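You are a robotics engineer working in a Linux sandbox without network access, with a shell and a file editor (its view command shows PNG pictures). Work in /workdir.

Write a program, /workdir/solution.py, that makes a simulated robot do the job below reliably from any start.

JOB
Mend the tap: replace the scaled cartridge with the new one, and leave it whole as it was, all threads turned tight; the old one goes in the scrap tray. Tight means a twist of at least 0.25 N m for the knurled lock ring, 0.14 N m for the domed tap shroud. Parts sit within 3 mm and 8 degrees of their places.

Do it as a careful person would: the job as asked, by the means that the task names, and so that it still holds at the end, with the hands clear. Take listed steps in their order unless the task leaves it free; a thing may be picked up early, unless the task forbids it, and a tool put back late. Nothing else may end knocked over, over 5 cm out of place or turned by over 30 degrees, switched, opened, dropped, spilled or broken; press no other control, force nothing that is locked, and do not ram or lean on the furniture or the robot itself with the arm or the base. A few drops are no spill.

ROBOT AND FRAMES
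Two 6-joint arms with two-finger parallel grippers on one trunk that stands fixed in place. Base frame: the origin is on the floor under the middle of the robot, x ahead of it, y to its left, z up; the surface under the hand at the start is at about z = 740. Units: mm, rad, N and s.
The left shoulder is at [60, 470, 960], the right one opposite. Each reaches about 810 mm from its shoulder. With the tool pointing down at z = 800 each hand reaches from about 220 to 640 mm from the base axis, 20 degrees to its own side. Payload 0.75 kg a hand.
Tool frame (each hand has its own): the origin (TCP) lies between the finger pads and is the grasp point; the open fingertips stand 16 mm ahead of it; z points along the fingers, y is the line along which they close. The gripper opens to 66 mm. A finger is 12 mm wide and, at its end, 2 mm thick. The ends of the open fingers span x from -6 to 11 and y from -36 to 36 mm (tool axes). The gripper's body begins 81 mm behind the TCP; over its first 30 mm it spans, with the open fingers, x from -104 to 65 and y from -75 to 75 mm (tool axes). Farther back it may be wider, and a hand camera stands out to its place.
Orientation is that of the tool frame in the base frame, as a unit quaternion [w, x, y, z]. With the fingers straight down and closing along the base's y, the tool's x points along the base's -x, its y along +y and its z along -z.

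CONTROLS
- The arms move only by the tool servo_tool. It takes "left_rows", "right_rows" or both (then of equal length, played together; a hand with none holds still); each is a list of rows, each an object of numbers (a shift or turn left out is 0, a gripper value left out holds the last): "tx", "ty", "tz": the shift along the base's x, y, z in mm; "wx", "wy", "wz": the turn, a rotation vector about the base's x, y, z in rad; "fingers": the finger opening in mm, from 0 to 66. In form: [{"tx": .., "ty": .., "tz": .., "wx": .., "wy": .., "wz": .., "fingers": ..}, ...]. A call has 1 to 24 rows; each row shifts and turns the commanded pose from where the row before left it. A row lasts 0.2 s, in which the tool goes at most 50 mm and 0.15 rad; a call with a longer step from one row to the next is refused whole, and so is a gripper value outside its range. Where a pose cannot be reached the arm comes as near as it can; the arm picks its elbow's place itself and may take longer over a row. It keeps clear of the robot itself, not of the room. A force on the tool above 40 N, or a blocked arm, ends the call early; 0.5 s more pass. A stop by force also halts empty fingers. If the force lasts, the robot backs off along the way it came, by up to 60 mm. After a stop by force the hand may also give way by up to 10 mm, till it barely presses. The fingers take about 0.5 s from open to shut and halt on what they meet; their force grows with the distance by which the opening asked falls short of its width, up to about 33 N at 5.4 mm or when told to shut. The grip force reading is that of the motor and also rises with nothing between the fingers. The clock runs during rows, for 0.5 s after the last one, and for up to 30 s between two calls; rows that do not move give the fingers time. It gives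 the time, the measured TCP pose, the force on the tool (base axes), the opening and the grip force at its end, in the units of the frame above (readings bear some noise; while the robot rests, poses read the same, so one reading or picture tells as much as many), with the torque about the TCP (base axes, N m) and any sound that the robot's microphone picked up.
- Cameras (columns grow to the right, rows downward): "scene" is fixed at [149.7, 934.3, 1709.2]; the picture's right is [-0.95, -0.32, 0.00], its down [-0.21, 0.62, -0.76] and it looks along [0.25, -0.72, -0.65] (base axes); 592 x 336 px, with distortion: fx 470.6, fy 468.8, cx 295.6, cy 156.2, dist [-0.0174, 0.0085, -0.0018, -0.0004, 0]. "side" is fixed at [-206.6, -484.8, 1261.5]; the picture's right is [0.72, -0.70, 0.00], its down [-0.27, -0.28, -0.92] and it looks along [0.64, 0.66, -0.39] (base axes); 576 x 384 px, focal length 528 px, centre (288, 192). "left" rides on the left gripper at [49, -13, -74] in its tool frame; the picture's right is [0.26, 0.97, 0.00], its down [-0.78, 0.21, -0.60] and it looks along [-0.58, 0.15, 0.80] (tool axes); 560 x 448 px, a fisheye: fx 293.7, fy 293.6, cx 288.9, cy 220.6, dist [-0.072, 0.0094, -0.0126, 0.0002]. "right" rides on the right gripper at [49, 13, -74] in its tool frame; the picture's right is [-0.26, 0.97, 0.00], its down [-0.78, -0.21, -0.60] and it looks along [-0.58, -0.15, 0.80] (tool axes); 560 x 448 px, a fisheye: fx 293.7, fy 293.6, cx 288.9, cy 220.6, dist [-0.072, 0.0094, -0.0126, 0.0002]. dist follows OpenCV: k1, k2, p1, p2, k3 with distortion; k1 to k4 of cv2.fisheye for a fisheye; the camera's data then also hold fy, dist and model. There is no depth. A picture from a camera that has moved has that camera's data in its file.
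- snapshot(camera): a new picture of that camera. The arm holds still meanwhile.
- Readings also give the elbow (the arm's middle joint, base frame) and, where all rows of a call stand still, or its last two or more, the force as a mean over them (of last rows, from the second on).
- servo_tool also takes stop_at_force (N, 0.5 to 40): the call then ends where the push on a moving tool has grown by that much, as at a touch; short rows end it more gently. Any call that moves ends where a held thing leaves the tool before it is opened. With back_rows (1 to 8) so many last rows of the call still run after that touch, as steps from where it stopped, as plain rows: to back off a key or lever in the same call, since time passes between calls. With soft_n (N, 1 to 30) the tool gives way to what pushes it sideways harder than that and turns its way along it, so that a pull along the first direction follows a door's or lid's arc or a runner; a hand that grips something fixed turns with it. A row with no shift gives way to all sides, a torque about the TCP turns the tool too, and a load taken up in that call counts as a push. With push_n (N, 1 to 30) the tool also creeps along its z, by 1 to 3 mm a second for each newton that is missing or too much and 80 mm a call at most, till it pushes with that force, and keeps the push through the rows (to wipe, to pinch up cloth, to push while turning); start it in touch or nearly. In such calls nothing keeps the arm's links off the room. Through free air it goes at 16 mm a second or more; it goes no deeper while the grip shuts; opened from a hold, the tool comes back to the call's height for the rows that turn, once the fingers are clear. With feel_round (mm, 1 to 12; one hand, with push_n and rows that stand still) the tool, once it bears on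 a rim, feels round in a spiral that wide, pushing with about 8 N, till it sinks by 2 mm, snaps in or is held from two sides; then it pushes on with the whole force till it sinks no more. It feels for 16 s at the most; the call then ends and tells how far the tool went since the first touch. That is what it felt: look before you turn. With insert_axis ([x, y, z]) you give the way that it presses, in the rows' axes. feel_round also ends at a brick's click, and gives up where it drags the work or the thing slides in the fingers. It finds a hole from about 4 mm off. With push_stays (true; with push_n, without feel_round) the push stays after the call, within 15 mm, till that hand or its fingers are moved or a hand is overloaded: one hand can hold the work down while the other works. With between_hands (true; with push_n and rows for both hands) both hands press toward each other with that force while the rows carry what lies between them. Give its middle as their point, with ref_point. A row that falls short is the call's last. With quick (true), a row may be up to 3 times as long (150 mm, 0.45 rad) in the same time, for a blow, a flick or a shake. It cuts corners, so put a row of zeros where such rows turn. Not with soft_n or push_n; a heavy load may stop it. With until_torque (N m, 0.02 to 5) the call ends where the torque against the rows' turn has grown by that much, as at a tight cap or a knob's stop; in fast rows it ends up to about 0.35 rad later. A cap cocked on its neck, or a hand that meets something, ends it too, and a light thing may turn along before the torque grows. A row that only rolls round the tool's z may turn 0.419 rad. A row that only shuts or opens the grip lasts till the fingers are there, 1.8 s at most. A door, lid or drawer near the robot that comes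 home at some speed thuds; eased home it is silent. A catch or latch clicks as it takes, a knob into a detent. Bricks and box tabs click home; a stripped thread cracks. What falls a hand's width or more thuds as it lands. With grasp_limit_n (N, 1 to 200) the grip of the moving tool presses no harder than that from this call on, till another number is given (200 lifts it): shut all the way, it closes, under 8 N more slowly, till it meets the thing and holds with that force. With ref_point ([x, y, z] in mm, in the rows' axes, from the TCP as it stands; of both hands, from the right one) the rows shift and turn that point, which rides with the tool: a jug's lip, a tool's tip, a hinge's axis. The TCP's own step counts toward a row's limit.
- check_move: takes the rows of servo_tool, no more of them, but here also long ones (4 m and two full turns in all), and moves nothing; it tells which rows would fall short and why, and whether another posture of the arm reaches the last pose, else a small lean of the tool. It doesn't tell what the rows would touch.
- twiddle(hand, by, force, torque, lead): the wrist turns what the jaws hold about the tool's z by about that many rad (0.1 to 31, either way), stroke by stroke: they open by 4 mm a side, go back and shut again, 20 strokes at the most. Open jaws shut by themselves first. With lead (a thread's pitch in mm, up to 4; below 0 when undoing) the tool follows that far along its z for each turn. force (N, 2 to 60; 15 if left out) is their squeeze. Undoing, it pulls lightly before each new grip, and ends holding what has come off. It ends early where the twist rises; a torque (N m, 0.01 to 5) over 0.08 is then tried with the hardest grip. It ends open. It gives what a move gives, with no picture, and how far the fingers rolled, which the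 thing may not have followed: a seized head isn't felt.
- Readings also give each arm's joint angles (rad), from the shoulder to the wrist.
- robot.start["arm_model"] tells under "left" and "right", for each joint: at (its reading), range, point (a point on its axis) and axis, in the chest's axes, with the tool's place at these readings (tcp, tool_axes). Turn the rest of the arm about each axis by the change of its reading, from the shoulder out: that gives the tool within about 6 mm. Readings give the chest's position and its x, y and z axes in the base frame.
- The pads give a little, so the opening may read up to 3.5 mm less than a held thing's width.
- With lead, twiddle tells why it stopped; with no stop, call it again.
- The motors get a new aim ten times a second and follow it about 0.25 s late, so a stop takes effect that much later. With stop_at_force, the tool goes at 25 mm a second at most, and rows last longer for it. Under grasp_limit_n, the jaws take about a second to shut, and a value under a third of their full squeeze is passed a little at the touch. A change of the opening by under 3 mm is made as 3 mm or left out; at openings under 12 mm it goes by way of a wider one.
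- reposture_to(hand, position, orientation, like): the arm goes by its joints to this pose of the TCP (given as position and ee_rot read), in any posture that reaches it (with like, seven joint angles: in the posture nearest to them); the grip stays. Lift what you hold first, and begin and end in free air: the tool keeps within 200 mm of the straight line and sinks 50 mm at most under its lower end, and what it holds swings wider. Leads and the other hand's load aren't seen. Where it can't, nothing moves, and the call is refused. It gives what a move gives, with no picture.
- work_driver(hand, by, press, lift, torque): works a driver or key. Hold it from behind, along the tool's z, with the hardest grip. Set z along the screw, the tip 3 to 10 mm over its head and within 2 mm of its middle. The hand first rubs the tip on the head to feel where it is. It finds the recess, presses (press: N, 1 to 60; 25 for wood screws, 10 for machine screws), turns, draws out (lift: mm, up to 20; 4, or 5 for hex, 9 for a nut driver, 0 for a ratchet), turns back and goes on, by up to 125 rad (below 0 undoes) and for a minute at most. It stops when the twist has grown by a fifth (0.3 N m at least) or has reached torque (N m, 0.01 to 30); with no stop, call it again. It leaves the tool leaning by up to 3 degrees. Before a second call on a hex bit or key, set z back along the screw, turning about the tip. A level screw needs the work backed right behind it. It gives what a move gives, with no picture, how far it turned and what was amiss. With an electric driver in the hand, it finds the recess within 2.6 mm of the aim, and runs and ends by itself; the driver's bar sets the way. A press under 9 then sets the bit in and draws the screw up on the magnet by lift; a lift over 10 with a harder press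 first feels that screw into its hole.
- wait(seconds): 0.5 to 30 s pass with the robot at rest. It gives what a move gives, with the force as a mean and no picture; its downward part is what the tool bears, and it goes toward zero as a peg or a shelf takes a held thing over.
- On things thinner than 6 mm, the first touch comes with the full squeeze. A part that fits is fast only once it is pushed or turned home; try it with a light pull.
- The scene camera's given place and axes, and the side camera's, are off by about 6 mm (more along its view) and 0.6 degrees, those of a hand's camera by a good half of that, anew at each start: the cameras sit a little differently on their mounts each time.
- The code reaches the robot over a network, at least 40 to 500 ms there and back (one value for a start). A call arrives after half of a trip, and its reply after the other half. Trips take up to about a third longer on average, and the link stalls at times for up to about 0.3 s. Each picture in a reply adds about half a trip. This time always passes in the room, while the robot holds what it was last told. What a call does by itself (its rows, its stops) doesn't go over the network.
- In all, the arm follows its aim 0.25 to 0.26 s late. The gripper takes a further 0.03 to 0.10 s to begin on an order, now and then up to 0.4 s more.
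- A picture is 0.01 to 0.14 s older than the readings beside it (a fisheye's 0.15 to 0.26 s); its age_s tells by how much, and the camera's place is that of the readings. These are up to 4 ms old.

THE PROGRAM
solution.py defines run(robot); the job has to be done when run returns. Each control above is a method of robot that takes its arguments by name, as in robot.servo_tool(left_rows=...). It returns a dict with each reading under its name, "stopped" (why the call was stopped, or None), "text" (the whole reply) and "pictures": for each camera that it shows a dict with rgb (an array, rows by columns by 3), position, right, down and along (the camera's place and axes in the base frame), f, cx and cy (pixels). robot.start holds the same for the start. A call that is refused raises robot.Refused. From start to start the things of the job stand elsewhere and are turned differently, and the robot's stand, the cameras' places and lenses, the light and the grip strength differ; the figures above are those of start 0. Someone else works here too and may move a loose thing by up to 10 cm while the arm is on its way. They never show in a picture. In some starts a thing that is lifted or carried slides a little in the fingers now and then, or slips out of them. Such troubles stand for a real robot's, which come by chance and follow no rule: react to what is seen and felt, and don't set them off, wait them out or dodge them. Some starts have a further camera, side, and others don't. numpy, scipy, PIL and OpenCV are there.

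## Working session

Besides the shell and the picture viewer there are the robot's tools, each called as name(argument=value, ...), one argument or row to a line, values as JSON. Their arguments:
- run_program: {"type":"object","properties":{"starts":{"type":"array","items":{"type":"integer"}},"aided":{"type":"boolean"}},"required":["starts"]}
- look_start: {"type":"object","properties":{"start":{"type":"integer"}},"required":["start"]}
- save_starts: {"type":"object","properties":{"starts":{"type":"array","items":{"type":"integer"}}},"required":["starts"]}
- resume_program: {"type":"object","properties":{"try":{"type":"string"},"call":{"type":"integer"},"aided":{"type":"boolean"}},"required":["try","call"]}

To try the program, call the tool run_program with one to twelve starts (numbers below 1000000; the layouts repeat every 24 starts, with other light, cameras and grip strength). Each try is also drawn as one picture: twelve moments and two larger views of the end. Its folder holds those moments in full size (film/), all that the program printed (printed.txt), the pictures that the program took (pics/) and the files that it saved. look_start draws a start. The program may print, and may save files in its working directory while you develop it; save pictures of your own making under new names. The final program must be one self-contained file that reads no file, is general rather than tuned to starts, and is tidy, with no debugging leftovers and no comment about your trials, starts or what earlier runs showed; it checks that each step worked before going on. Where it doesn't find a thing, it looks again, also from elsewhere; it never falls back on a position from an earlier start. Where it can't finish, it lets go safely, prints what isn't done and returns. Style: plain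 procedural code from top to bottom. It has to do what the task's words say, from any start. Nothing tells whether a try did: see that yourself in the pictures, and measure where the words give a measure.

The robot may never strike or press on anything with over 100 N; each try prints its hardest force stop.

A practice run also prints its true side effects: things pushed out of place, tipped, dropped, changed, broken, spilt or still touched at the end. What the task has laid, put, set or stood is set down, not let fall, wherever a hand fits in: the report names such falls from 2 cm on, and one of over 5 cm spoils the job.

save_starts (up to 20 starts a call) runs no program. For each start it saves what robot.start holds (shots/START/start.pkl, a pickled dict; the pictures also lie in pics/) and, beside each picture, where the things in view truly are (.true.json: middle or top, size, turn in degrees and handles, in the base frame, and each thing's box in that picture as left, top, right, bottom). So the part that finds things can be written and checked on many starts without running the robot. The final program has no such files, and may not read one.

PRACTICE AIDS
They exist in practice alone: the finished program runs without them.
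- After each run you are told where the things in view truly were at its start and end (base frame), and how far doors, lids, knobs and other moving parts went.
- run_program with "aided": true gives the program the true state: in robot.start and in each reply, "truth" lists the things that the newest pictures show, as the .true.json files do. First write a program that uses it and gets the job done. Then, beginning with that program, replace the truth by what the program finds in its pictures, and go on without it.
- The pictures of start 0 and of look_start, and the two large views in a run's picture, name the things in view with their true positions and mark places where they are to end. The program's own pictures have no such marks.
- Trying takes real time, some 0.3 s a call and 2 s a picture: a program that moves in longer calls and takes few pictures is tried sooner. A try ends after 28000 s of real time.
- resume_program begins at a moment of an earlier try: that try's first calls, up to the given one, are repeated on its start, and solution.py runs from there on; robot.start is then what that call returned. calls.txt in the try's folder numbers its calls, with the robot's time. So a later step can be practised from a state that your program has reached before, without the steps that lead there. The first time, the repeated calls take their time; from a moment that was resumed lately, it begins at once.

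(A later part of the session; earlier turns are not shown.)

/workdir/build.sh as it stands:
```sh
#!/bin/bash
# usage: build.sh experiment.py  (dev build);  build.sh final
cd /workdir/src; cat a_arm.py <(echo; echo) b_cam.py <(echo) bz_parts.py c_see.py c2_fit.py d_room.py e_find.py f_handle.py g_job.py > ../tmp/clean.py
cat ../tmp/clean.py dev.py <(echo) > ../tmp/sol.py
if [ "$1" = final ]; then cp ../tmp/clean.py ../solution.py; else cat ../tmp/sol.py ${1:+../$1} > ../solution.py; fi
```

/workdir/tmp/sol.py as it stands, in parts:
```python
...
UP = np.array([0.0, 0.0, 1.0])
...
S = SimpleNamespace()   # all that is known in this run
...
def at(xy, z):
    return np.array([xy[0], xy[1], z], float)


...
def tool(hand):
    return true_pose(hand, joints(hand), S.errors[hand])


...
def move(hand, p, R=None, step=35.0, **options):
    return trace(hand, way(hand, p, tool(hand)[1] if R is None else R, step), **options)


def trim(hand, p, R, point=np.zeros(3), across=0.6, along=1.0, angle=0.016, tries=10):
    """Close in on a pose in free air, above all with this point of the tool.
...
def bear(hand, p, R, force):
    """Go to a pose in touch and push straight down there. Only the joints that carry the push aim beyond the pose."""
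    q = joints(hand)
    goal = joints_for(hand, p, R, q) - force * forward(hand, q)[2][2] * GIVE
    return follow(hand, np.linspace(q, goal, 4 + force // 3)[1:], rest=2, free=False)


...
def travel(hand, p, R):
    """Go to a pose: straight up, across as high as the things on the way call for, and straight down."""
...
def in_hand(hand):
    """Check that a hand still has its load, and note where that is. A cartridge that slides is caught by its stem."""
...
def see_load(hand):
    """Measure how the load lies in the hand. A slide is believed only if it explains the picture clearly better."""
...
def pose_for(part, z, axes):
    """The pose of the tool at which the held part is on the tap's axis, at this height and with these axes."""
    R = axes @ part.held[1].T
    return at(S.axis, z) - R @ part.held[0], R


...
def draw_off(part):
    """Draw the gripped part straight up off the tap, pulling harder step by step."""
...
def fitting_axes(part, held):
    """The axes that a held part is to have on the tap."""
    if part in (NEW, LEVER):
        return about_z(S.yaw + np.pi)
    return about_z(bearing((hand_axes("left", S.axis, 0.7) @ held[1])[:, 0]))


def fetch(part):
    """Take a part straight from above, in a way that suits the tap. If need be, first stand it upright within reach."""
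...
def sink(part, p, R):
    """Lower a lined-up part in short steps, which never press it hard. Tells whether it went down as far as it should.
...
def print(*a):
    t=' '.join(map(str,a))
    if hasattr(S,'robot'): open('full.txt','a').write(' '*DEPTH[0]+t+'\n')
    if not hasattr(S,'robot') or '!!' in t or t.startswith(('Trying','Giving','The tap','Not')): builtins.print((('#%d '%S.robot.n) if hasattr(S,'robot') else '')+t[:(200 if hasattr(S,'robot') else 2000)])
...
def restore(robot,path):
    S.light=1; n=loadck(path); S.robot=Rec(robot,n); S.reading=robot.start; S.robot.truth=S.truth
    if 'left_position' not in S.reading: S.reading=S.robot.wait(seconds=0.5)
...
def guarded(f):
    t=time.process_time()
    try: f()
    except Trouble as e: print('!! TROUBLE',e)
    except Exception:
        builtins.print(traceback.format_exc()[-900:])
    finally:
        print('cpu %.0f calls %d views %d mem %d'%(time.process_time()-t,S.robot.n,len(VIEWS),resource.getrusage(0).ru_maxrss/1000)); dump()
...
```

```bash
cd /workdir && grep -n -A70 "put_on(new" runs/031_start65/full.txt | cut -c1-200 | head -90; grep -n -B12 -A12 "did not close" runs/031_start62/full.txt | cut -c1-200;  grep -n -B8 -A22 "turned in the" runs/031_start50/full.txt | cut -c1-200
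```

```text
53:put_on(new cartridge) #329
54- take_off(new cartridge) #329
55- found_near(new cartridge, [420. 261. 740.], 9) #329
56-  fit found_near new cartridge v24 OK e 0.49 c 0.88 mid [419.5 261.1 778.8] tilt 0.2 moved [-0.1 -0.  -0.2] | true d [0.2 0.4 0.2] tilt 0 dyaw -0
57- pick_up(new cartridge, left lean 0.00 cost 0.0) #341
58-  fit locate new cartridge v25 OK e 0.51 c 0.90 mid [419.5 261.2 779. ] tilt 0.0 moved [-0.   0.2  0. ] | true d [ 0.2  0.2 -0. ] tilt 0 dyaw -0
59- fit see_load new cartridge v26 OK e 0.46 c 0.51 mid [517.3 134.2 906.6] tilt 0.1 moved [ 0.3  0.1 -0.1] | true d [ 0.2 -0.6  0.4] tilt 0 dyaw -0
60- fit see_load new cartridge v27 OK e 0.47 c 0.50 mid [517.3 134.2 897. ] tilt 0.1 moved [ 0.3 -0.3 -0. ] | true d [ 0.1 -0.6 -0. ] tilt 0 dyaw 0
61- sink(new cartridge, [519. 133. 880.], R) #373
62-  -> False z-seat 14.5
63- draw_off(new cartridge) #376
64- fit see_load new cartridge v28 OK e 0.46 c 0.49 mid [517.  133.9 905.7] tilt 1.4 moved [ 0.2  0.1 -0.1] | true d [-0.6 -0.3  0.3] tilt 2 dyaw -1
65- fit see_load new cartridge v29 OK e 0.46 c 0.51 mid [517.6 133.4 899.5] tilt 0.3 moved [ 0.  -0.2 -0.2] | true d [-0.2 -0.8  0.5] tilt 0 dyaw -0
66- sink(new cartridge, [519. 133. 881.], R) #388
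67-  -> False z-seat 14.4
68- draw_off(new cartridge) #391
69- fit see_load new cartridge v30 OK e 0.47 c 0.51 mid [517.  133.8 909.3] tilt 0.3 moved [ 0.2 -0.1  0.1] | true d [-0.6 -0.1 -0.3] tilt 0 dyaw -0
70- fit see_load new cartridge v31 OK e 0.46 c 0.50 mid [517.  133.7 899.9] tilt 0.3 moved [-0.2  0.1 -0.1] | true d [-0.5 -0.1  0.1] tilt 1 dyaw -1
71- sink(new cartridge, [520. 133. 881.], R) #418
72-  -> False z-seat 14.9
73- draw_off(new cartridge) #421
74- fit see_load new cartridge v32 OK e 0.46 c 0.49 mid [516.2 134.2 907.9] tilt 0.7 moved [-0.2 -0.   0.1] | true d [ 0.3 -0.6  0.1] tilt 1 dyaw 0
75- fit see_load new cartridge v33 OK e 0.47 c 0.49 mid [517.3 133.9 900.4] tilt 0.2 moved [ 0.1  0.1 -0.1] | true d [ 0.2 -0.3 -0.4] tilt 0 dyaw -0
76- sink(new cartridge, [517. 133. 881.], R) #438
77-  -> False z-seat 14.7
78- draw_off(new cartridge) #442
79- fit see_load new cartridge v34 OK e 0.43 c 0.48 mid [516.4 133.2 906. ] tilt 1.4 moved [-0.   0.2 -0.1] | true d [ 0.1 -0.5  0. ] tilt 2 dyaw -0
80- fit see_load new cartridge v35 OK e 0.46 c 0.50 mid [516.5 133.4 896.6] tilt 0.2 moved [ 0.  -0.4 -0. ] | true d [-0.   0.2  0.4] tilt 1 dyaw -1
81- sink(new cartridge, [519. 134. 881.], R) #463
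82-  -> False z-seat 15.0
83- draw_off(new cartridge) #466
84- fit see_load new cartridge v36 OK e 0.45 c 0.49 mid [517.  133.6 907.7] tilt 1.1 moved [0.3 0.3 0.3] | true d [-0.5  0.  -0.7] tilt 2 dyaw -1
85- fit see_load new cartridge v37 OK e 0.45 c 0.49 mid [516.7 133.4 899.3] tilt 1.3 moved [-0.3  0.1 -0.3] | true d [-0.3 -0.8 -0.3] tilt 1 dyaw -1
86- sink(new cartridge, [519. 131. 881.], R) #487
87-  -> False z-seat 34.1
88- draw_off(new cartridge) #489
89-Trying again: the new cartridge does not go onto the tap.
90-free_hand(left) #491
91- draw_off(new cartridge) #492
92- set_down(left, [380. 130. 740.]) #494
93-  fit see_load new cartridge v38 OK e 0.42 c 0.52 mid [380.  132.3 803. ] tilt 0.3 moved [-0.1 -0.5 -0. ] | true d [ 0.2 -0.2 -0. ] tilt 0 dyaw -0
94-  fit locate new cartridge v39 OK e 0.50 c 0.90 mid [381.1 129.5 779. ] tilt 0.0 moved [ 1.  -1.2 -0. ] | true d [ 0.1 -0.4  0. ] tilt 0 dyaw 0
95-search(new cartridge) #505
96- found_near(new cartridge, [381. 129. 779.]) #505
97-  fit found_near new cartridge v42 OK e 0.49 c 0.88 mid [381.  129.2 779. ] tilt 0.3 moved [-0.1 -0.2 -0. ] | true d [ 0.2 -0.1  0. ] tilt 0 dyaw 1
98:put_on(new cartridge) #515
99- take_off(new cartridge) #515
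100- found_near(new cartridge, [381. 129. 740.], 9) #515
101-  fit found_near new cartridge v45 OK e 0.48 c 0.87 mid [381.  129.1 779. ] tilt 0.1 moved [ 0.  -0.1  0. ] | true d [ 0.2 -0.  -0. ] tilt 0 dyaw 2
102- pick_up(new cartridge, left lean 0.00 cost 0.1) #525
103-  fit locate new cartridge v46 OK e 0.50 c 0.90 mid [381.  129.5 779. ] tilt 0.0 moved [ 0.   0.3 -0. ] | true d [ 0.1 -0.4  0. ] tilt 0 dyaw 0
104- fit see_load new cartridge v47 OK e 0.47 c 0.50 mid [517.  134.  906.5] tilt 0.3 moved [-0.1  0.9  0.2] | true d [-0.5 -0.4  0.5] tilt 0 dyaw 0
105- fit see_load new cartridge v48 OK e 0.47 c 0.50 mid [517.1 133.6 901.4] tilt 0.6 moved [ 0.2 -0.   0. ] | true d [-0.6  0.1  0.6] tilt 1 dyaw -0
106- sink(new cartridge, [518. 133. 881.], R) #546
107-  -> False z-seat 14.1
108- draw_off(new cartridge) #551
109- fit see_load new cartridge v49 OK e 0.46 c 0.51 mid [517.3 133.1 908.5] tilt 0.6 moved [-0.3  0.   0.1] | true d [ 0.2 -0.5  0.5] tilt 1 dyaw 0
110- fit see_load new cartridge v50 OK e 0.47 c 0.50 mid [515.2 134.4 897.4] tilt 0.5 moved [ 0.1 -0.1  0.1] | true d [ 0.3  0.2 -0.4] tilt 1 dyaw 0
111- sink(new cartridge, [518. 133. 881.], R) #573
112-  -> False z-seat 14.8
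113- draw_off(new cartridge) #577
114- fit see_load new cartridge v51 OK e 0.49 c 0.60 mid [516.4 134.6 905.7] tilt 0.6 moved [-0.1 -0.1 -0.1] | true d [0.1 0.1 0.3] tilt 1 dyaw -0
115- fit see_load new cartridge v52 OK e 0.50 c 0.59 mid [517.  133.8 899.8] tilt 0.3 moved [0.2 0.1 0.2] | true d [-0.5 -0.1  0.2] tilt 0 dyaw 1
116- sink(new cartridge, [519. 133. 881.], R) #593
117-  -> True z-seat -0.5
118- press_home(new cartridge) #608
119-     ~#628 stopped in row 15 (left hand): the force on the tool passed its limit at 41 N (the readings are from after the stop); the commanded pose is now the measured one
120- fit found_on_tap new cartridge v55 OK e 0.41 c 0.82 mid [516.8 133.9 864.6] tilt 0.2 moved [-0.2  0.3 -0.4] | true d [-0.3 -0.3  0.4] tilt 0 dyaw -1
121-CK s8 640
122-put_on(thrust washer) #640
123- take_off(thrust washer) #640
124- pick_up(thrust washer, left lean 0.00 cost 0.0) #640
125-  fit locate thrust washer v56 OK e 0.71 c 0.84 mid [379.  429.5 743. ] tilt 0.0 moved [ 0.  -0.1  0. ] | true d [-0.3  0.5 -0. ] tilt 0
126- fit see_load thrust washer v57 OK e 0.49 c 0.43 mid [517.3 134.1 917.2] tilt 1.0 moved [ 0.5  1.  -0. ] | true d [-0.4 -0.5 -0.2] tilt 0
127- fit see_load thrust washer v58 OK e 0.56 c 0.33 mid [515.4 134.6 892.7] tilt 0.6 moved [-0.2  0.3  0. ] | true d [-0.4  0.   0.3] tilt 1
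128- sink(thrust washer, [519. 133. 878.], R) #686
129-  -> True z-seat -0.8
130- fit found_on_tap thrust washer v61 OK e 0.41 c 0.38 mid [517.1 133.4 864.4] tilt 0.0 moved [ 0.1 -0.2 -0.6] | true d [-0.1  0.2  0.6] tilt 0
131-CK s9 705
132-put_on(lock ring) #705
133- take_off(lock ring) #705
134- pick_up(lock ring, left lean 0.00 cost 0.0) #705
135-  fit locate lock ring v62 OK e 0.71 c 0.97 mid [462.7 349.7 753.9] tilt 0.0 moved [-0.  -0.1  0. ] | true d [-0.2  0.   0.1] tilt 0
136- fit see_load lock ring v63 OK e 0.58 c 0.95 mid [517.3 133.8 928.7] tilt 1.2 moved [ 0.9 -0.   0.3] | true d [-0.3 -0.1 -0.7] tilt 1
137- fit see_load lock ring v64 OK e 0.51 c 0.91 mid [517.  133.  886.6] tilt 0.4 moved [-0.1 -0.4 -0. ] | true d [-0.  -0.4 -0.6] tilt 1
138- sink(lock ring, [518. 134. 866.], R) #738
139-  -> True z-seat 4.5
140- screw_on(lock ring) #744
141- fit found_on_tap lock ring v67 OK e 0.42 c 0.82 mid [517.1 133.4 858.6] tilt 0.1 moved [ 0.1 -0.2  0.2] | true d [-0.1  0.2 -0.6] tilt 0
142-CK s10 824
8- set_down(left, [450. 560. 740.]) #70
9-  fit see_load lever v3 OK e 0.48 c 0.67 mid [448.8 560.  779.5] tilt 0.8 moved [-0.1  0.6  0.3] | true d [ 0.7 -0.9 -0.5] tilt 1 dyaw -2
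10-  fit locate lever v4 OK e 0.58 c 0.74 mid [451.8 559.3 752.5] tilt 0.0 moved [-0.1 -0.2 -0. ] | true d [ 0.7 -0.2 -0.5] tilt 0 dyaw -1
11-CK s1 83
12-take_off(shroud) #83
13- unscrew(shroud) #83
14- draw_off(shroud) #138
15- set_down(left, [380. 300. 740.]) #141
16-  fit see_load shroud v5 OK e 0.48 c 0.25 mid [378.3 301.9 785.1] tilt 1.5 moved [ 0.2  0.3 -1.2] | true d [ 0.1 -0.4 -0.1] tilt 2
17-  fit locate shroud v6 OK e 0.65 c 0.48 mid [382.7 298.7 763.6] tilt 0.0 moved [0.  0.2 0. ] | true d [ 0.7 -0.2  0.4] tilt 0
18-CK s2 154
19-take_off(hot limit ring) #154
20:Trying again: the fingers did not close on the hot limit ring.
21-free_hand(left) #165
22-search(hot limit ring) #169
23- fit found_on_tap hot limit ring v9 OK e 0.43 c 0.50 mid [518.6 129.9 877. ] tilt 0.1 moved [-0.5 -0.5  0.5] | true d [ 0.5  0.5 -1. ] tilt 0
24-take_off(hot limit ring) #179
25- draw_off(hot limit ring) #194
26- set_down(left, [330. 390. 740.]) #197
27-  fit see_load hot limit ring v10 OK e 0.48 c 0.50 mid [325.7 392.8 764.5] tilt 0.1 moved [ 0.2 -0.1 -0.3] | true d [ 0.4  0.2 -0.5] tilt 0
28-  fit locate hot limit ring v11 OK e 0.64 c 0.81 mid [332.8 389.9 744.5] tilt 0.0 moved [-0.6  0.1 -0. ] | true d [ 0.3 -0.1 -0.5] tilt 0
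29-CK s3 211
30-take_off(lock ring) #211
31- unscrew(lock ring) #211
32- draw_off(lock ring) #258
105- pick_up(shroud, left lean 0.00 cost 0.0) #598
106-  fit locate shroud v52 OK e 0.65 c 0.48 mid [381.8 298.6 763.6] tilt 0.0 moved [0. 0. 0.] | true d [-0.5 -0.1  0.4] tilt 0
107- fit see_load shroud v53 OK e 0.50 c 0.32 mid [471.9 130.3 937.6] tilt 0.5 moved [ 0.1  0.9 -0.1] | true d [-0.  -0.6 -0.6] tilt 0
108- fit see_load shroud v54 OK e 0.50 c 0.26 mid [472.  131.6 899.4] tilt 0.1 moved [ 0.1  0.5 -0.2] | true d [-0.1 -0.8 -0.4] tilt 0
109- sink(shroud, [472. 130. 866.], R) #620
110-  -> False z-seat 23.5
111- draw_off(shroud) #624
112- fit see_load shroud v55 OK e 0.49 c 0.38 mid [474.1 131.  937.5] tilt 12.7 moved [ 1.9 -0.5 -0.3] | true d [ 0.8 -0.2 -0.5] tilt 13
113:Trying again: the shroud has turned in the fingers.
114-free_hand(left) #629
115- draw_off(shroud) #630
116- set_down(left, [380. 300. 740.]) #632
117-  fit see_load shroud v56 OK e 0.51 c 0.32 mid [377.4 300.5 784.7] tilt 0.9 moved [-0.2 -0.2  0.4] | true d [-0.1  0.   0.3] tilt 1
118-  fit locate shroud v57 OK e 0.55 c 0.39 mid [382.5 299.9 763.6] tilt 0.0 moved [-0.3  0.1  0. ] | true d [-0.3 -0.4  0.4] tilt 0
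119-search(shroud) #645
120- found_near(shroud, [383. 300. 764.]) #645
121-  fit found_near shroud v60 OK e 0.65 c 0.56 mid [382.7 299.8 763.6] tilt 0.1 moved [ 0.1 -0.1 -0. ] | true d [-0.4 -0.3  0.4] tilt 0
122-put_on(shroud) #656
123- take_off(shroud) #656
124- pick_up(shroud, left lean 0.00 cost 0.0) #656
125-  fit locate shroud v61 OK e 0.65 c 0.48 mid [382.6 300.  763.6] tilt 0.0 moved [-0.   0.2 -0. ] | true d [-0.3 -0.5  0.4] tilt 0
126- fit see_load shroud v62 OK e 0.51 c 0.33 mid [473.  130.6 938.7] tilt 0.3 moved [ 0.2  0.5 -0.1] | true d [ 0.9 -0.9 -0.7] tilt 1
127- fit see_load shroud v63 OK e 0.49 c 0.26 mid [472.3 131.3 901.3] tilt 0.3 moved [ 0.6  0.2 -0.1] | true d [ 0.6 -0.5 -0.3] tilt 0
128- sink(shroud, [471. 130. 866.], R) #683
129-  -> True z-seat 3.0
130- screw_on(shroud) #691
131- fit found_on_tap shroud v66 OK e 0.57 c 0.66 mid [471.8 130.7 863.7] tilt 0.1 moved [-0.1 -0.1  0.1] | true d [0.1 0.1 0.3] tilt 0
132-CK s12 766
133-put_on(lever) #766
134- take_off(lever) #766
135- pick_up(lever, left lean 0.00 cost 0.0) #766
```

```bash
cd /workdir && cat tmp/pl.py; cat tmp/sk3.py; python3 tmp/pl.py 031_start65 370 378; echo; python3 tmp/pl.py 031_start65 590 610; echo;  python3 tmp/pl.py 031_start61 704 712; python3 tmp/pl.py 031_start61 720 726; python3 tmp/pl.py 031_start61 868 879
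```

```text
import pickle,sys,numpy as np
L=pickle.load(open('/workdir/runs/%s/log.pkl'%sys.argv[1],'rb')); a,b=int(sys.argv[2]),int(sys.argv[3]); h=sys.argv[4] if len(sys.argv)>4 else 'left'
for n,name,k,r in L:
    if a<=n<=b:
        rows=k.get(h+'_rows',[]); tot=np.sum([[w.get(x,0) for x in('tx','ty','tz','wx','wy','wz')] for w in rows],0).round(2) if rows else ''
        ex=' | '.join(l for l in r['text'].split('\n') if not l.startswith(('time','left_','right_','chest','left joints','right joints','truth')))[:260]
        print(n,name,len(rows),tot,{x:y for x,y in k.items() if 'rows' not in x},r.get('time'),r.get(h+'_position'),'F',r.get(h+'_ft_force'),'M',r.get(h+'_moment'),r.get(h+'_grip_width'),r.get(h+'_gripper_force'),ex)
import sys,glob,re,pickle,numpy as np
np.set_printoptions(suppress=True,precision=2,linewidth=200)
fn,name=sys.argv[1:3]
for f in sorted(sum([glob.glob('/workdir/runs/%s_*/full.txt'%r) for r in sys.argv[3:]],[])):
    L=open(f).read().split('\n'); 
    try: log={n:(k,r) for n,_,k,r in pickle.load(open(f.replace('full.txt','log.pkl'),'rb'))}
    except Exception: continue
    for i,l in enumerate(L):
        m=re.match(r'\s*%s\((.*?)[,)].*#(\d+)'%fn,l)
        if m and name in m[1]:
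            n=int(m[2]); k=n
            e=[int(x[1]) for x in (re.search(r'\) #(\d+)',y) for y in L[i+1:]) if x]; e=min(e[0] if e else n+30,n+30)
            while 'left_position' not in log[k][1]: k-=1
            p0=np.array(log[k][1]['left_position']); s=''
            for j in range(n+1,e+1):
                kk,r=log[j]
                if 'left_rows' not in kk: continue
                d=np.array(r['left_position'])-p0
                if fn=='draw_off' or r['left_ft_force'][2]>4.5 or 'snap' in r['text']: s+=' [%.1f %.1f %.1f|%.0f%s]'%(*d,r['left_ft_force'][2],'*' if 'heard' in r['text'] else '')
            print(f.split('/')[-2],n,'grip',log[k][1]['left_gripper_force'],s)
370 servo_tool 2 [ 0.75 -1.04  4.65 -0.01 -0.    0.01] {} 602.3 [521.0, 133.3, 916.3] F [-8.8, 7.3, -3.9] M [-0.12, -0.07, -0.12] 22.7 29.1 
371 servo_tool 2 [-0.27 -0.27 -0.61 -0.    0.    0.  ] {} 603.3 [521.1, 133.3, 916.6] F [-5.8, 4.6, -2.9] M [0.0, 0.06, -0.1] 22.7 28.7 
372 servo_tool 2 [-0.4  -0.22 -0.35 -0.    0.    0.  ] {} 604.3 [520.2, 132.8, 918.5] F [-7.3, 5.3, -2.0] M [0.08, -0.03, -0.05] 22.7 29.2 
373 servo_tool 2 [-0.93  1.54 -5.03  0.01  0.   -0.01] {} 605.3 [520.7, 132.8, 914.9] F [11.8, -8.9, 2.8] M [0.06, 0.09, 0.02] 22.7 29.3 
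374 servo_tool 6 [-1.57 -2.85 -8.25  0.   -0.   -0.01] {} 607.1 [520.5, 132.8, 903.4] F [14.1, -9.7, 2.7] M [0.07, 0.04, 0.1] 22.7 28.9 
375 servo_tool 6 [-4.900e-01  3.200e-01 -1.997e+01  1.000e-02  1.000e-02  1.000e-02] {} 608.9 [520.8, 132.5, 895.9] F [12.6, -7.7, 10.0] M [0.22, 0.21, -0.03] 22.7 29.2 
376 servo_tool 6 [ 0.59  0.71 -7.51 -0.    0.    0.  ] {} 610.8 [520.8, 132.5, 895.5] F [4.9, -2.7, 12.1] M [0.14, 0.39, -0.1] 22.7 29.2 
377 servo_tool 6 [ 1.55e+00 -2.26e+00  2.51e+01 -1.00e-02 -1.00e-02 -0.00e+00] {} 612.5 [520.0, 132.5, 896.2] F [-17.6, 13.7, -13.0] M [-0.24, -0.32, -0.06] 22.7 29.2 
378 servo_tool 9 [ 1.100e+00  5.600e-01  2.583e+01 -2.000e-02 -2.000e-02 -1.000e-02] {} 615.0 [521.2, 132.4, 915.4] F [0.1, -0.3, -5.7] M [0.01, -0.12, 0.09] 22.7 29.4 

590 servo_tool 2 [-0.43 -0.54 -0.64 -0.    0.    0.01] {} 905.3 [521.2, 133.0, 913.5] F [16.2, -12.4, 1.1] M [0.14, 0.03, -0.1] 22.7 28.8 
591 servo_tool 2 [ 0.51 -0.52  3.1  -0.   -0.   -0.  ] {} 906.3 [519.9, 134.0, 914.5] F [-6.9, 4.6, -4.0] M [0.01, -0.1, -0.08] 22.7 29.0 
592 servo_tool 2 [ 1.09 -0.94  1.09 -0.   -0.01  0.  ] {} 907.3 [522.9, 132.0, 920.1] F [9.3, -6.6, -0.2] M [0.03, 0.09, 0.04] 22.7 28.8 
593 servo_tool 2 [-2.4   1.39 -5.49  0.01  0.01  0.  ] {} 908.3 [521.1, 133.4, 915.7] F [11.9, -9.6, 1.4] M [0.11, 0.02, 0.03] 22.7 29.3 
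594 servo_tool 6 [ 0.08 -0.58 -1.08 -0.01 -0.01 -0.01] {} 910.1 [520.9, 132.9, 909.2] F [17.6, -13.4, 0.3] M [0.11, 0.04, 0.04] 22.7 29.5 
595 servo_tool 6 [ 1.070e+00  3.430e+00 -2.355e+01  2.000e-02  2.000e-02  2.000e-02] {} 911.9 [520.8, 133.6, 898.7] F [4.9, -5.1, 2.1] M [0.1, 0.05, -0.03] 22.7 29.0 
596 servo_tool 6 [-3.380e+00 -4.760e+00 -1.049e+01  0.000e+00 -0.000e+00 -1.000e-02] {} 913.7 [520.8, 132.9, 895.1] F [2.1, 0.3, 7.9] M [0.03, 0.22, -0.13] 22.7 29.1 
597 servo_tool 6 [ 0.57  0.74 -3.61 -0.    0.    0.  ] {} 915.5 [521.0, 132.9, 894.6] F [7.8, -4.3, 13.3] M [0.18, 0.37, -0.07] 22.7 29.0 
598 servo_tool 8 [-1.870e+00  2.240e+00 -1.037e+01  1.000e-02  2.000e-02  0.000e+00] {} 917.6 [520.7, 132.8, 890.9] F [7.8, -5.9, 15.5] M [0.06, 0.3, -0.06] 22.7 28.7 
599 servo_tool 8 [ 5.09  1.3   1.79 -0.01 -0.01  0.01] {} 919.9 [520.9, 132.8, 890.8] F [-14.3, 10.4, 11.3] M [0.08, 0.02, -0.08] 22.7 29.2 
600 servo_tool 9 [ -4.18   2.61 -10.51   0.02   0.02   0.06] {} 922.2 [521.6, 133.1, 889.6] F [-8.8, 7.2, 15.8] M [-0.08, 0.07, -0.26] 22.7 28.8 
601 servo_tool 9 [-0.8  -1.05 -1.2  -0.    0.   -0.  ] {} 924.6 [521.7, 133.2, 889.4] F [5.3, -3.8, 20.0] M [0.3, 0.25, -0.14] 22.7 29.0 
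602 servo_tool 9 [-0.9  -0.43 -0.24  0.    0.   -0.13] {} 927.0 [521.0, 132.7, 886.9] F [-2.3, 1.7, 16.0] M [0.15, 0.09, 0.26] 22.7 28.5 
603 servo_tool 9 [ 0.66  0.22 -2.47  0.   -0.   -0.  ] {} 929.5 [521.1, 132.7, 886.6] F [-9.4, 6.0, 15.7] M [0.05, -0.03, 0.25] 22.7 29.4 
604 servo_tool 11 [-3.210e+00  2.520e+00 -1.007e+01  1.000e-02  2.000e-02  7.000e-02] {} 932.2 [521.1, 133.4, 880.9] F [-5.7, 4.0, 17.6] M [-0.2, -0.1, -0.18] 22.7 29.1 
605 servo_tool 11 [-0.51 -0.58 -2.26 -0.    0.    0.  ] {} 935.0 [520.9, 133.5, 880.8] F [-9.0, 7.2, 18.3] M [-0.01, -0.26, -0.14] 22.7 28.7 
606 servo_tool 3 [ 8.53e+00 -6.35e+00  4.03e+01 -5.00e-02 -7.00e-02 -1.00e-02] {} 936.2 [520.3, 133.7, 881.1] F [-10.1, 6.7, -6.5] M [-0.11, -0.3, 0.05] 22.7 29.6 
607 servo_tool 2 [0 0 0 0 0 0] {} 937.4 [520.8, 133.2, 881.2] F [12.5, -8.6, 0.6] M [0.12, 0.02, 0.03] 44.8 0.1 
608 servo_tool 6 [-4.57e+00 -1.19e+00  6.90e+01 -2.00e-02 -2.00e-02 -0.00e+00] {} 939.2 [518.9, 134.2, 939.9] F [0.2, 0.5, -5.1] M [-0.01, -0.11, 0.09] 44.8 0.1 
609 servo_tool 6 [ 6.75  4.41 11.01 -0.02  0.04  0.41] {} 941.0 [522.8, 134.7, 951.7] F [-1.5, 0.0, -4.1] M [0.0, -0.07, -0.09] 44.8 0.0 
610 servo_tool 2 [0 0 0 0 0 0] {'grasp_limit_n': 15} 943.6 [524.8, 133.7, 957.2] F [18.3, -12.7, 3.7] M [0.04, 0.11, -0.08] 0.0 1.0 

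704 servo_tool 7 [-1.810e+00 -4.700e-01 -5.196e+01  0.000e+00  3.000e-02  1.000e-02] {} 1183.3 [471.6, 141.4, 903.1] F [0.4, -0.8, 3.3] M [0.09, 0.05, -0.01] 51.4 32.9 
705 servo_tool 2 [ 3.32 -2.68  8.46 -0.01 -0.02 -0.01] {} 1184.4 [471.7, 141.6, 905.2] F [-11.2, 8.8, -3.0] M [-0.09, 0.0, 0.09] 51.4 33.1 
706 servo_tool 2 [-0.06 -0.83  0.15 -0.   -0.   -0.  ] {} 1185.4 [472.8, 140.9, 905.3] F [-10.1, 8.9, -2.1] M [-0.08, -0.07, 0.08] 51.4 33.4 
707 servo_tool 1 [0 0 0 0 0 0] {} 1186.2 [472.9, 140.9, 905.4] F [-10.3, 7.5, -3.0] M [-0.1, -0.02, 0.07] 51.4 33.0 
708 snapshot 0  {'camera': 'left'} None None F None M None None None taken
709 servo_tool 6 [-0.72  2.07 -2.25 -0.01 -0.01  0.  ] {} 1189.2 [473.7, 140.4, 900.1] F [11.5, -10.0, 3.5] M [0.16, 0.08, 0.09] 51.4 32.6 
710 servo_tool 6 [-1.80e+00  2.70e-01 -2.09e+01  2.00e-02  2.00e-02 -0.00e+00] {} 1191.0 [474.6, 140.3, 899.7] F [1.1, -1.0, 15.6] M [0.42, 0.31, 0.1] 51.4 33.0 
711 servo_tool 7 [ 4.120e+00 -2.020e+00  4.076e+01 -3.000e-02 -3.000e-02 -0.000e+00] {} 1193.1 [474.0, 141.5, 908.9] F [-2.0, 0.4, -5.8] M [-0.03, -0.11, 0.02] 51.4 32.7 
712 servo_tool 6 [-4.76 -3.57 34.52  0.    0.   -0.  ] {} 1194.9 [473.5, 141.4, 942.0] F [1.1, 0.3, -6.0] M [0.02, -0.07, -0.1] 51.4 32.3 
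720 servo_tool 2 [-0.51 -0.47  0.31 -0.    0.   -0.01] {} 1203.9 [472.9, 141.9, 905.0] F [-4.3, 3.5, -2.0] M [0.02, 0.11, 0.1] 51.4 32.9 
721 servo_tool 2 [-0.59 -0.43  0.25 -0.    0.   -0.  ] {} 1205.0 [472.0, 140.8, 905.1] F [-5.9, 4.9, -2.9] M [0.05, -0.09, 0.09] 51.4 32.9 
722 servo_tool 1 [0 0 0 0 0 0] {} 1205.8 [472.0, 140.8, 905.2] F [-5.9, 4.3, -1.8] M [0.02, -0.05, 0.1] 51.4 32.9 
723 snapshot 0  {'camera': 'left'} None None F None M None None None taken
724 servo_tool 6 [ -0.49   4.16 -17.85   0.     0.02   0.  ] {} 1208.7 [472.7, 139.7, 899.8] F [6.4, -5.9, 10.1] M [0.47, 0.09, 0.15] 51.4 32.8 
725 servo_tool 6 [ 0.35  0.46 -5.4   0.   -0.    0.01] {} 1210.5 [472.7, 139.9, 899.9] F [1.4, -0.3, 12.8] M [0.34, 0.25, -0.07] 51.4 33.0 
726 servo_tool 7 [ 3.030e+00 -3.520e+00  4.138e+01 -3.000e-02 -3.000e-02 -1.000e-02] {} 1212.5 [473.7, 141.2, 914.8] F [-3.3, 1.8, -5.3] M [0.01, -0.08, 0.02] 51.4 32.9 
868 servo_tool 2 [ 0.06 -0.81  0.35 -0.   -0.   -0.  ] {} 1400.4 [472.5, 140.2, 906.1] F [-0.8, -0.5, 0.2] M [0.08, 0.07, 0.09] 51.7 33.2 
869 servo_tool 2 [-0.36  0.78  0.22  0.    0.    0.01] {} 1401.4 [472.3, 140.2, 905.2] F [9.1, -5.8, 0.7] M [0.0, 0.08, -0.09] 51.7 32.8 
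870 servo_tool 2 [-0.23  0.65 -0.13  0.    0.   -0.01] {} 1402.4 [470.8, 141.8, 905.4] F [-6.3, 4.7, -1.8] M [-0.1, -0.07, 0.0] 51.7 33.2 
871 servo_tool 2 [ 0.88 -0.73 -0.08 -0.   -0.   -0.  ] {} 1403.4 [471.7, 141.3, 905.3] F [-2.4, 0.9, -0.3] M [-0.02, 0.06, 0.11] 51.7 32.7 
872 servo_tool 6 [ 0.71  2.81 -3.07 -0.02 -0.01  0.02] {} 1405.4 [472.6, 142.4, 896.7] F [12.8, -9.7, -0.1] M [0.12, 0.06, 0.07] 51.7 32.7 
873 servo_tool 6 [-4.540e+00 -3.130e+00 -2.428e+01  2.000e-02  2.000e-02 -1.000e-02] {} 1407.2 [472.1, 141.6, 885.4] F [2.4, -0.8, 2.7] M [0.0, 0.11, -0.01] 51.7 32.4 
874 servo_tool 6 [-3.800e-01 -4.800e-01 -1.132e+01 -0.000e+00  0.000e+00 -1.000e-02] {} 1409.0 [471.7, 141.5, 873.1] F [1.8, -2.4, 3.6] M [0.13, 0.04, 0.09] 51.7 33.1 
875 servo_tool 6 [ 1.19 -0.22 -4.52 -0.   -0.01  0.01] {} 1410.8 [471.7, 141.3, 871.1] F [6.2, -3.3, 10.3] M [0.28, 0.23, -0.13] 51.6 32.5 
876 servo_tool 6 [-0.66  0.88 -6.43  0.01  0.01  0.  ] {} 1412.7 [471.7, 141.3, 871.2] F [2.3, -1.1, 14.2] M [0.3, 0.19, -0.02] 51.6 32.5 
877 servo_tool 3 [ 3.960e+00  5.000e-02  1.532e+01 -1.000e-02 -2.000e-02 -0.000e+00] {} 1413.9 [471.6, 141.2, 871.1] F [0.0, -0.9, 0.7] M [-0.06, -0.12, 0.01] 51.6 32.4 
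878 servo_tool 2 [0 0 0 0 0 0] {} 1415.1 [471.6, 141.4, 871.2] F [-6.6, 5.0, -0.7] M [-0.1, -0.02, 0.02] 65.6 0.1 
879 servo_tool 6 [0.   0.   0.   0.05 0.04 1.79] {} 1416.9 [472.2, 139.3, 868.0] F [9.1, -7.2, -0.1] M [0.15, -0.01, -0.13] 65.6 0.1 
```

```bash
cd /workdir && grep -n "^CK" runs/031_start61/full.txt runs/031_start65/full.txt runs/031_start50/full.txt | tr '\n' ' ' && cat > tmp/fs_base.py <<'E'
def line_up_b(part, nudge):
    for z, across in ((part.clear - 4, 1.5), (part.entry + 9, 1.0)):
        p, R = pose_for(part, z, fitting_axes(part, part.held))
        move("left", p, R, step=8)
        trim("left", p, R, part.held[0], across=across, along=2.5)
        see_load("left")
    p, R = pose_for(part, part.entry + 9, fitting_axes(part, part.held))
    p = p + at(nudge, 0)
    trim("left", p, R, part.held[0], across=1.0, along=2.5, angle=0.01)
    move("left", at(tool("left")[0], p[2] - 5), step=2)
    trim("left", p - UP * 5, R, part.held[0], across=0.4, along=5, angle=0.025)
    p, R = tool("left")
    return p - UP * (in_hand("left")[2] - part.seat), R
def trial(part,lu):
    n0=S.robot.n
    p,R=lu(part,(0,0)); a=in_hand('left').copy()
    h=a[2]-part.seat; bear("left", p + UP * (h - 8), R, 0); b=in_hand('left').copy()
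    ok=sink(part,p,R)
    print('!!',lu.__name__,'start',(a-at(S.axis,part.entry)).round(1),'then',(b-at(S.axis,part.entry)).round(1),ok,'%.1f'%(part.p[2]-part.seat),S.robot.n-n0)
    draw_off(part)
    if part.held[1][2,2]>-np.cos(0.1): print('!! turned')
def trials(robot,run,k,part,n,variants):
    restore(robot,'/workdir/runs/%s/ck_s%d.pkl'%(run,k))
    def f():
        fetch(part); travel("left", *pose_for(part, part.clear, fitting_axes(part, part.held)))
        for i in range(n):
            for lu in variants: trial(part,lu)
    guarded(f)
E
(cat tmp/fs_base.py; echo "def run(robot): trials(robot,'031_start61',11,SHROUD,7,[line_up_b,line_up])") > tmp/fs.py; ./build.sh tmp/fs.py
```

```text
runs/031_start61/full.txt:4:CK s0 52 runs/031_start61/full.txt:11:CK s1 85 runs/031_start61/full.txt:18:CK s2 139 runs/031_start61/full.txt:24:CK s3 168 runs/031_start61/full.txt:31:CK s4 230 runs/031_start61/full.txt:37:CK s5 259 runs/031_start61/full.txt:43:CK s6 292 runs/031_start61/full.txt:52:CK s7 329 runs/031_start61/full.txt:71:CK s8 436 runs/031_start61/full.txt:81:CK s9 482 runs/031_start61/full.txt:97:CK s10 607 runs/031_start61/full.txt:112:CK s11 677 runs/031_start61/full.txt:166:CK s12 970 runs/031_start65/full.txt:4:CK s0 51 runs/031_start65/full.txt:11:CK s1 76 runs/031_start65/full.txt:18:CK s2 136 runs/031_start65/full.txt:24:CK s3 168 runs/031_start65/full.txt:31:CK s4 227 runs/031_start65/full.txt:37:CK s5 259 runs/031_start65/full.txt:43:CK s6 290 runs/031_start65/full.txt:52:CK s7 329 runs/031_start65/full.txt:121:CK s8 640 runs/031_start65/full.txt:131:CK s9 705 runs/031_start65/full.txt:142:CK s10 824 runs/031_start65/full.txt:157:CK s11 886 runs/031_start65/full.txt:168:CK s12 1003 runs/031_start50/full.txt:4:CK s0 51 runs/031_start50/full.txt:11:CK s1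 74 runs/031_start50/full.txt:18:CK s2 138 runs/031_start50/full.txt:24:CK s3 164 runs/031_start50/full.txt:31:CK s4 223 runs/031_start50/full.txt:37:CK s5 253 runs/031_start50/full.txt:43:CK s6 280 runs/031_start50/full.txt:52:CK s7 322 runs/031_start50/full.txt:71:CK s8 423 runs/031_start50/full.txt:81:CK s9 464 runs/031_start50/full.txt:92:CK s10 562 runs/031_start50/full.txt:102:CK s11 598 runs/031_start50/full.txt:132:CK s12 766 
```

resume_program(
  try="031_start61",
  call=677,
  aided=true,
)

```text
start 61: the program ran to its end; ended at 1619 s after 324 calls; force stops 0; side effects: tap shroud is still touched; picture: runs/032_start61/film.png
truly, at the start (base frame, mm): new cartridge middle [528.0, 14.0, 779.0], turned 98.0 degrees; domed tap shroud middle [470.0, 135.0, 864.0], turned -90.0 degrees; tap lever middle [434.0, 135.0, 902.0], turned -90.0 degrees; scrap tray top [475.0, -140.0, 744.0], turned -90.0 degrees; scrap tray middle [475.0, -140.0, 751.0], turned -90.0 degrees
truly, at the end (base frame, mm): new cartridge middle [469.0, 135.0, 865.0], turned -87.0 degrees; hot limit ring middle [470.0, 135.0, 876.0], turned -91.0 degrees; knurled lock ring middle [470.0, 135.0, 858.0], turned 158.0 degrees; domed tap shroud middle [470.0, 135.0, 939.0], turned -179.0 degrees; tap lever middle [406.0, 544.0, 752.0], turned -66.0 degrees; scaled cartridge middle [472.0, -142.0, 783.0], turned -171.0 degrees; scrap tray top [475.0, -140.0, 744.0], turned -90.0 degrees; scrap tray middle [475.0, -140.0, 751.0], turned -90.0 degrees; tap leaflet middle [791.0, 43.0, 873.0], turned -87.0 degrees
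#718 !! line_up_b start [-1.8  0.8  3. ] then [-1.9  1.3 -0.4] True 2.9 26
#736 !! line_up start [-0.1  0.2  3.8] then [-0.5  0.9 -4.7] True 2.7 14
#755 !! line_up_b start [ 0.1 -0.1  4.3] then [ 0.7  0.  -6.2] True 2.5 16
#774 !! line_up start [0.  0.4 5. ] then [-0.3 -0.1 -2.5] True 2.9 15
#805 !! line_up_b start [-2.2  0.7  5.9] then [-1.1  0.9 -0.9] True 2.9 28
#822 !! line_up start [0.1 0.3 6. ] then [ 0.6 -0.3 -0.6] True 2.8 14
#851 !! line_up_b start [ 0.2 -0.8  3. ] then [ 0.2 -0.2 -8.1] True 2.8 26
#871 !! line_up start [ 0.3 -0.3  4.2] then [ 0.4  0.6 -3.9] True 2.9 16
#891 !! line_up_b start [0.1 0.1 2.7] then [ -0.8   1.  -11.6] True 2.6 17
#918 !! line_up start [ 0.5 -0.3  5.7] then [ 0.1  1.8 -3.7] True 2.8 23
#938 !! line_up_b start [0.1 0.  3.4] then [ 0.4  0.  -7.4] True 2.1 16
#958 !! line_up start [-0.1  0.2  5.9] then [ 1.   0.8 -0.8] True 2.9 16
#980 !! line_up_b start [0.1 0.2 2.5] then [ 0.9  0.1 -1. ] True 2.9 19
#997 !! line_up start [-0.5 -0.3  3.1] then [-1.1  0.6 -7.3] True 2.7 13
```

```bash
cd /workdir; python3 tmp/pl.py 031_start62 154 166 | cut -c1-220; python3 tmp/pl.py 031_start62 186 197 | cut -c1-220; for s in 58 50 61 62 65 67 70 71; do echo -n "$s: "; grep -A1 "sink(" runs/031_start$s/full.txt | grep -v '^--' | paste - - | awk '{printf "%s%s/%s ", substr($1,6,6), ($(NF-2)=="True"?"+":"-"), $NF}'; echo; done
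```

```text
154 snapshot 0  {'camera': 'left'} None None F None M None None None taken
155 servo_tool 2 [ 0.34  0.21 21.81 -0.   -0.   -0.  ] {} 341.1 [384.7, 299.4, 846.6] F [0.1, 0.1, -5.9] M [-0.01, -0.1, 0.06] 65.9 0.0 
156 servo_tool 11 [ 1.3213e+02 -1.6478e+02  8.4680e+01 -1.0000e-02  4.0000e-02  5.1000e-01] {} 344.3 [522.8, 134.0, 933.6] F [-14.6, 11.0, -3.1] M [-0.07, -0.05, -0.11] 65.9 0.1 
157 servo_tool 2 [0 0 0 0 0 0] {} 345.9 [523.1, 133.1, 934.0] F [-15.1, 11.4, -4.2] M [-0.09, -0.05, -0.12] 54.0 0.0 
158 servo_tool 2 [-1.13  2.87  1.82  0.01  0.01  0.  ] {} 347.3 [522.6, 134.8, 932.8] F [5.7, -3.9, 1.6] M [-0.07, 0.06, -0.1] 54.0 0.0 
159 servo_tool 6 [-1.260e+00 -5.900e-01 -4.972e+01  1.000e-02  1.000e-02 -1.000e-02] {} 349.5 [520.2, 134.6, 884.7] F [5.9, -3.6, 2.2] M [0.02, 0.17, -0.09] 54.0 0.0 
160 servo_tool 2 [ 6.82  1.63 10.93 -0.02 -0.02  0.  ] {} 350.8 [522.6, 132.5, 893.8] F [-13.1, 8.7, -1.8] M [-0.01, -0.11, 0.06] 54.0 0.0 
161 servo_tool 2 [-0.15  1.48 -3.04  0.01 -0.   -0.  ] {} 352.2 [523.7, 133.6, 888.8] F [8.2, -7.7, 1.8] M [-0.01, 0.12, 0.12] 54.0 0.0 
162 servo_tool 2 [-0.89  0.17  1.14  0.    0.    0.01] {} 353.7 [522.6, 134.8, 888.9] F [8.4, -6.7, 1.2] M [-0.01, 0.08, -0.07] 54.0 0.1 
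163 servo_tool 2 [0 0 0 0 0 0] {'grasp_limit_n': 20} 355.3 [521.4, 134.5, 887.0] F [-6.7, 4.7, -0.1] M [-0.16, -0.07, -0.11] 46.0 19.5 
164 servo_tool 3 [-0.89 -2.02  0.86 -0.   -0.   -0.01] {} 357.0 [521.8, 134.8, 888.5] F [-6.7, 4.3, -0.1] M [-0.11, -0.06, 0.05] 32.1 19.5 
165 servo_tool 2 [0 0 0 0 0 0] {} 359.5 [521.6, 134.4, 892.2] F [-10.0, 7.3, 0.0] M [-0.04, 0.06, 0.02] 54.2 0.0 
166 servo_tool 3 [ 0.1  -0.01  5.21 -0.    0.    0.  ] {} 361.1 [521.3, 134.4, 893.4] F [-2.8, 1.5, -1.0] M [-0.04, -0.04, 0.06] 54.2 0.1 
186 servo_tool 2 [ 0.45  1.08 -0.66  0.   -0.    0.01] {} 404.3 [522.9, 134.2, 890.8] F [-4.4, 3.6, 1.4] M [0.01, 0.12, -0.12] 54.0 0.0 
187 servo_tool 2 [-0.09  0.73 -1.46  0.    0.    0.  ] {} 405.7 [523.0, 134.0, 889.0] F [5.2, -2.8, 3.2] M [0.03, 0.11, -0.08] 54.0 0.1 
188 servo_tool 2 [-0.35  0.8   0.19  0.    0.    0.  ] {} 407.1 [522.8, 135.8, 886.9] F [5.7, -3.8, 1.2] M [-0.05, 0.0, -0.12] 54.0 0.2 
189 servo_tool 2 [ 0.55 -1.36  3.77 -0.01 -0.   -0.01] {} 408.5 [522.1, 135.5, 886.6] F [9.3, -6.9, 1.4] M [0.03, 0.01, 0.09] 54.0 0.1 
190 servo_tool 2 [ 0.38 -0.53  2.56 -0.   -0.   -0.  ] {} 410.1 [521.5, 135.9, 888.2] F [-9.9, 5.9, -2.7] M [-0.04, -0.14, 0.08] 54.0 0.1 
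191 servo_tool 2 [ 1.01 -1.08  1.18 -0.01 -0.    0.  ] {} 411.4 [522.4, 134.7, 891.3] F [-8.7, 6.2, -2.7] M [0.0, -0.15, -0.03] 54.0 0.0 
192 servo_tool 2 [-2.42  2.34 -6.56  0.01  0.01  0.  ] {} 412.9 [520.8, 135.8, 883.4] F [12.7, -7.3, 0.4] M [0.02, 0.13, -0.05] 54.0 0.1 
193 servo_tool 2 [ 1.41 -0.73  5.68 -0.   -0.01 -0.  ] {} 414.3 [521.0, 135.8, 890.4] F [-9.9, 6.5, -3.2] M [-0.1, -0.06, 0.02] 54.0 0.0 
194 servo_tool 2 [0 0 0 0 0 0] {'grasp_limit_n': 20} 416.7 [521.9, 134.3, 890.7] F [11.0, -7.7, 2.5] M [0.08, 0.18, 0.0] 32.1 18.4 
195 servo_tool 7 [ 0.98 -0.99  5.98  0.    0.    0.  ] {} 419.1 [523.9, 133.0, 902.8] F [8.2, -6.1, 5.7] M [0.11, 0.22, 0.04] 32.1 18.7 
196 servo_tool 9 [-0.53  0.08 20.09  0.    0.   -0.  ] {} 421.9 [523.0, 133.7, 920.8] F [-15.8, 11.6, -2.4] M [-0.13, -0.09, 0.01] 32.1 18.7 
197 servo_tool 4 [-2.13e+00 -2.32e+00  3.03e+01 -3.00e-02 -4.00e-02 -1.00e-02] {} 423.7 [522.8, 133.2, 935.4] F [7.5, -5.4, -1.8] M [-0.11, -0.03, 0.05] 32.1 18.7 
58: new+/-0.1 thrust+/0.2 lock+/4.5 hot+/-0.9 shroud-/31.1 shroud+/3.3 lever,+/0.9 
50: new+/0.2 thrust+/-0.3 lock+/4.6 hot+/-0.5 shroud-/23.5 shroud+/3.0 lever,+/0.4 
61: new+/0.7 thrust+/-0.4 lock-/24.0 lock+/4.5 hot-/10.3 hot+/-0.7 shroud-/31.4 shroud-/31.8 shroud-/31.9 shroud-/32.0 shroud-/32.3 shroud-/31.6 shroud+/2.8 lever,-/13.3 lever,-/12.7 lever,+/0.1 
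62: new+/0.1 thrust+/0.4 lock+/4.3 hot+/-0.7 shroud+/2.8 lever,+/0.9 
65: new-/14.5 new-/14.4 new-/14.9 new-/14.7 new-/15.0 new-/34.1 new-/14.1 new-/14.8 new+/-0.5 thrust+/-0.8 lock+/4.5 hot-/11.4 hot+/-0.0 shroud+/3.0 lever,+/0.3 
67: new+/-0.3 thrust+/-0.2 lock+/4.6 hot+/-0.3 shroud+/3.0 lever,+/0.8 
70: new+/-0.2 thrust+/-0.2 lock-/16.6 lock+/5.0 hot-/10.4 hot+/-0.3 shroud+/3.4 lever,+/0.6 
71: new+/-0.3 thrust+/-0.3 lock+/4.6 hot-/12.4 hot-/10.0 hot+/-1.4 shroud+/2.7 lever,+/0.9 
```

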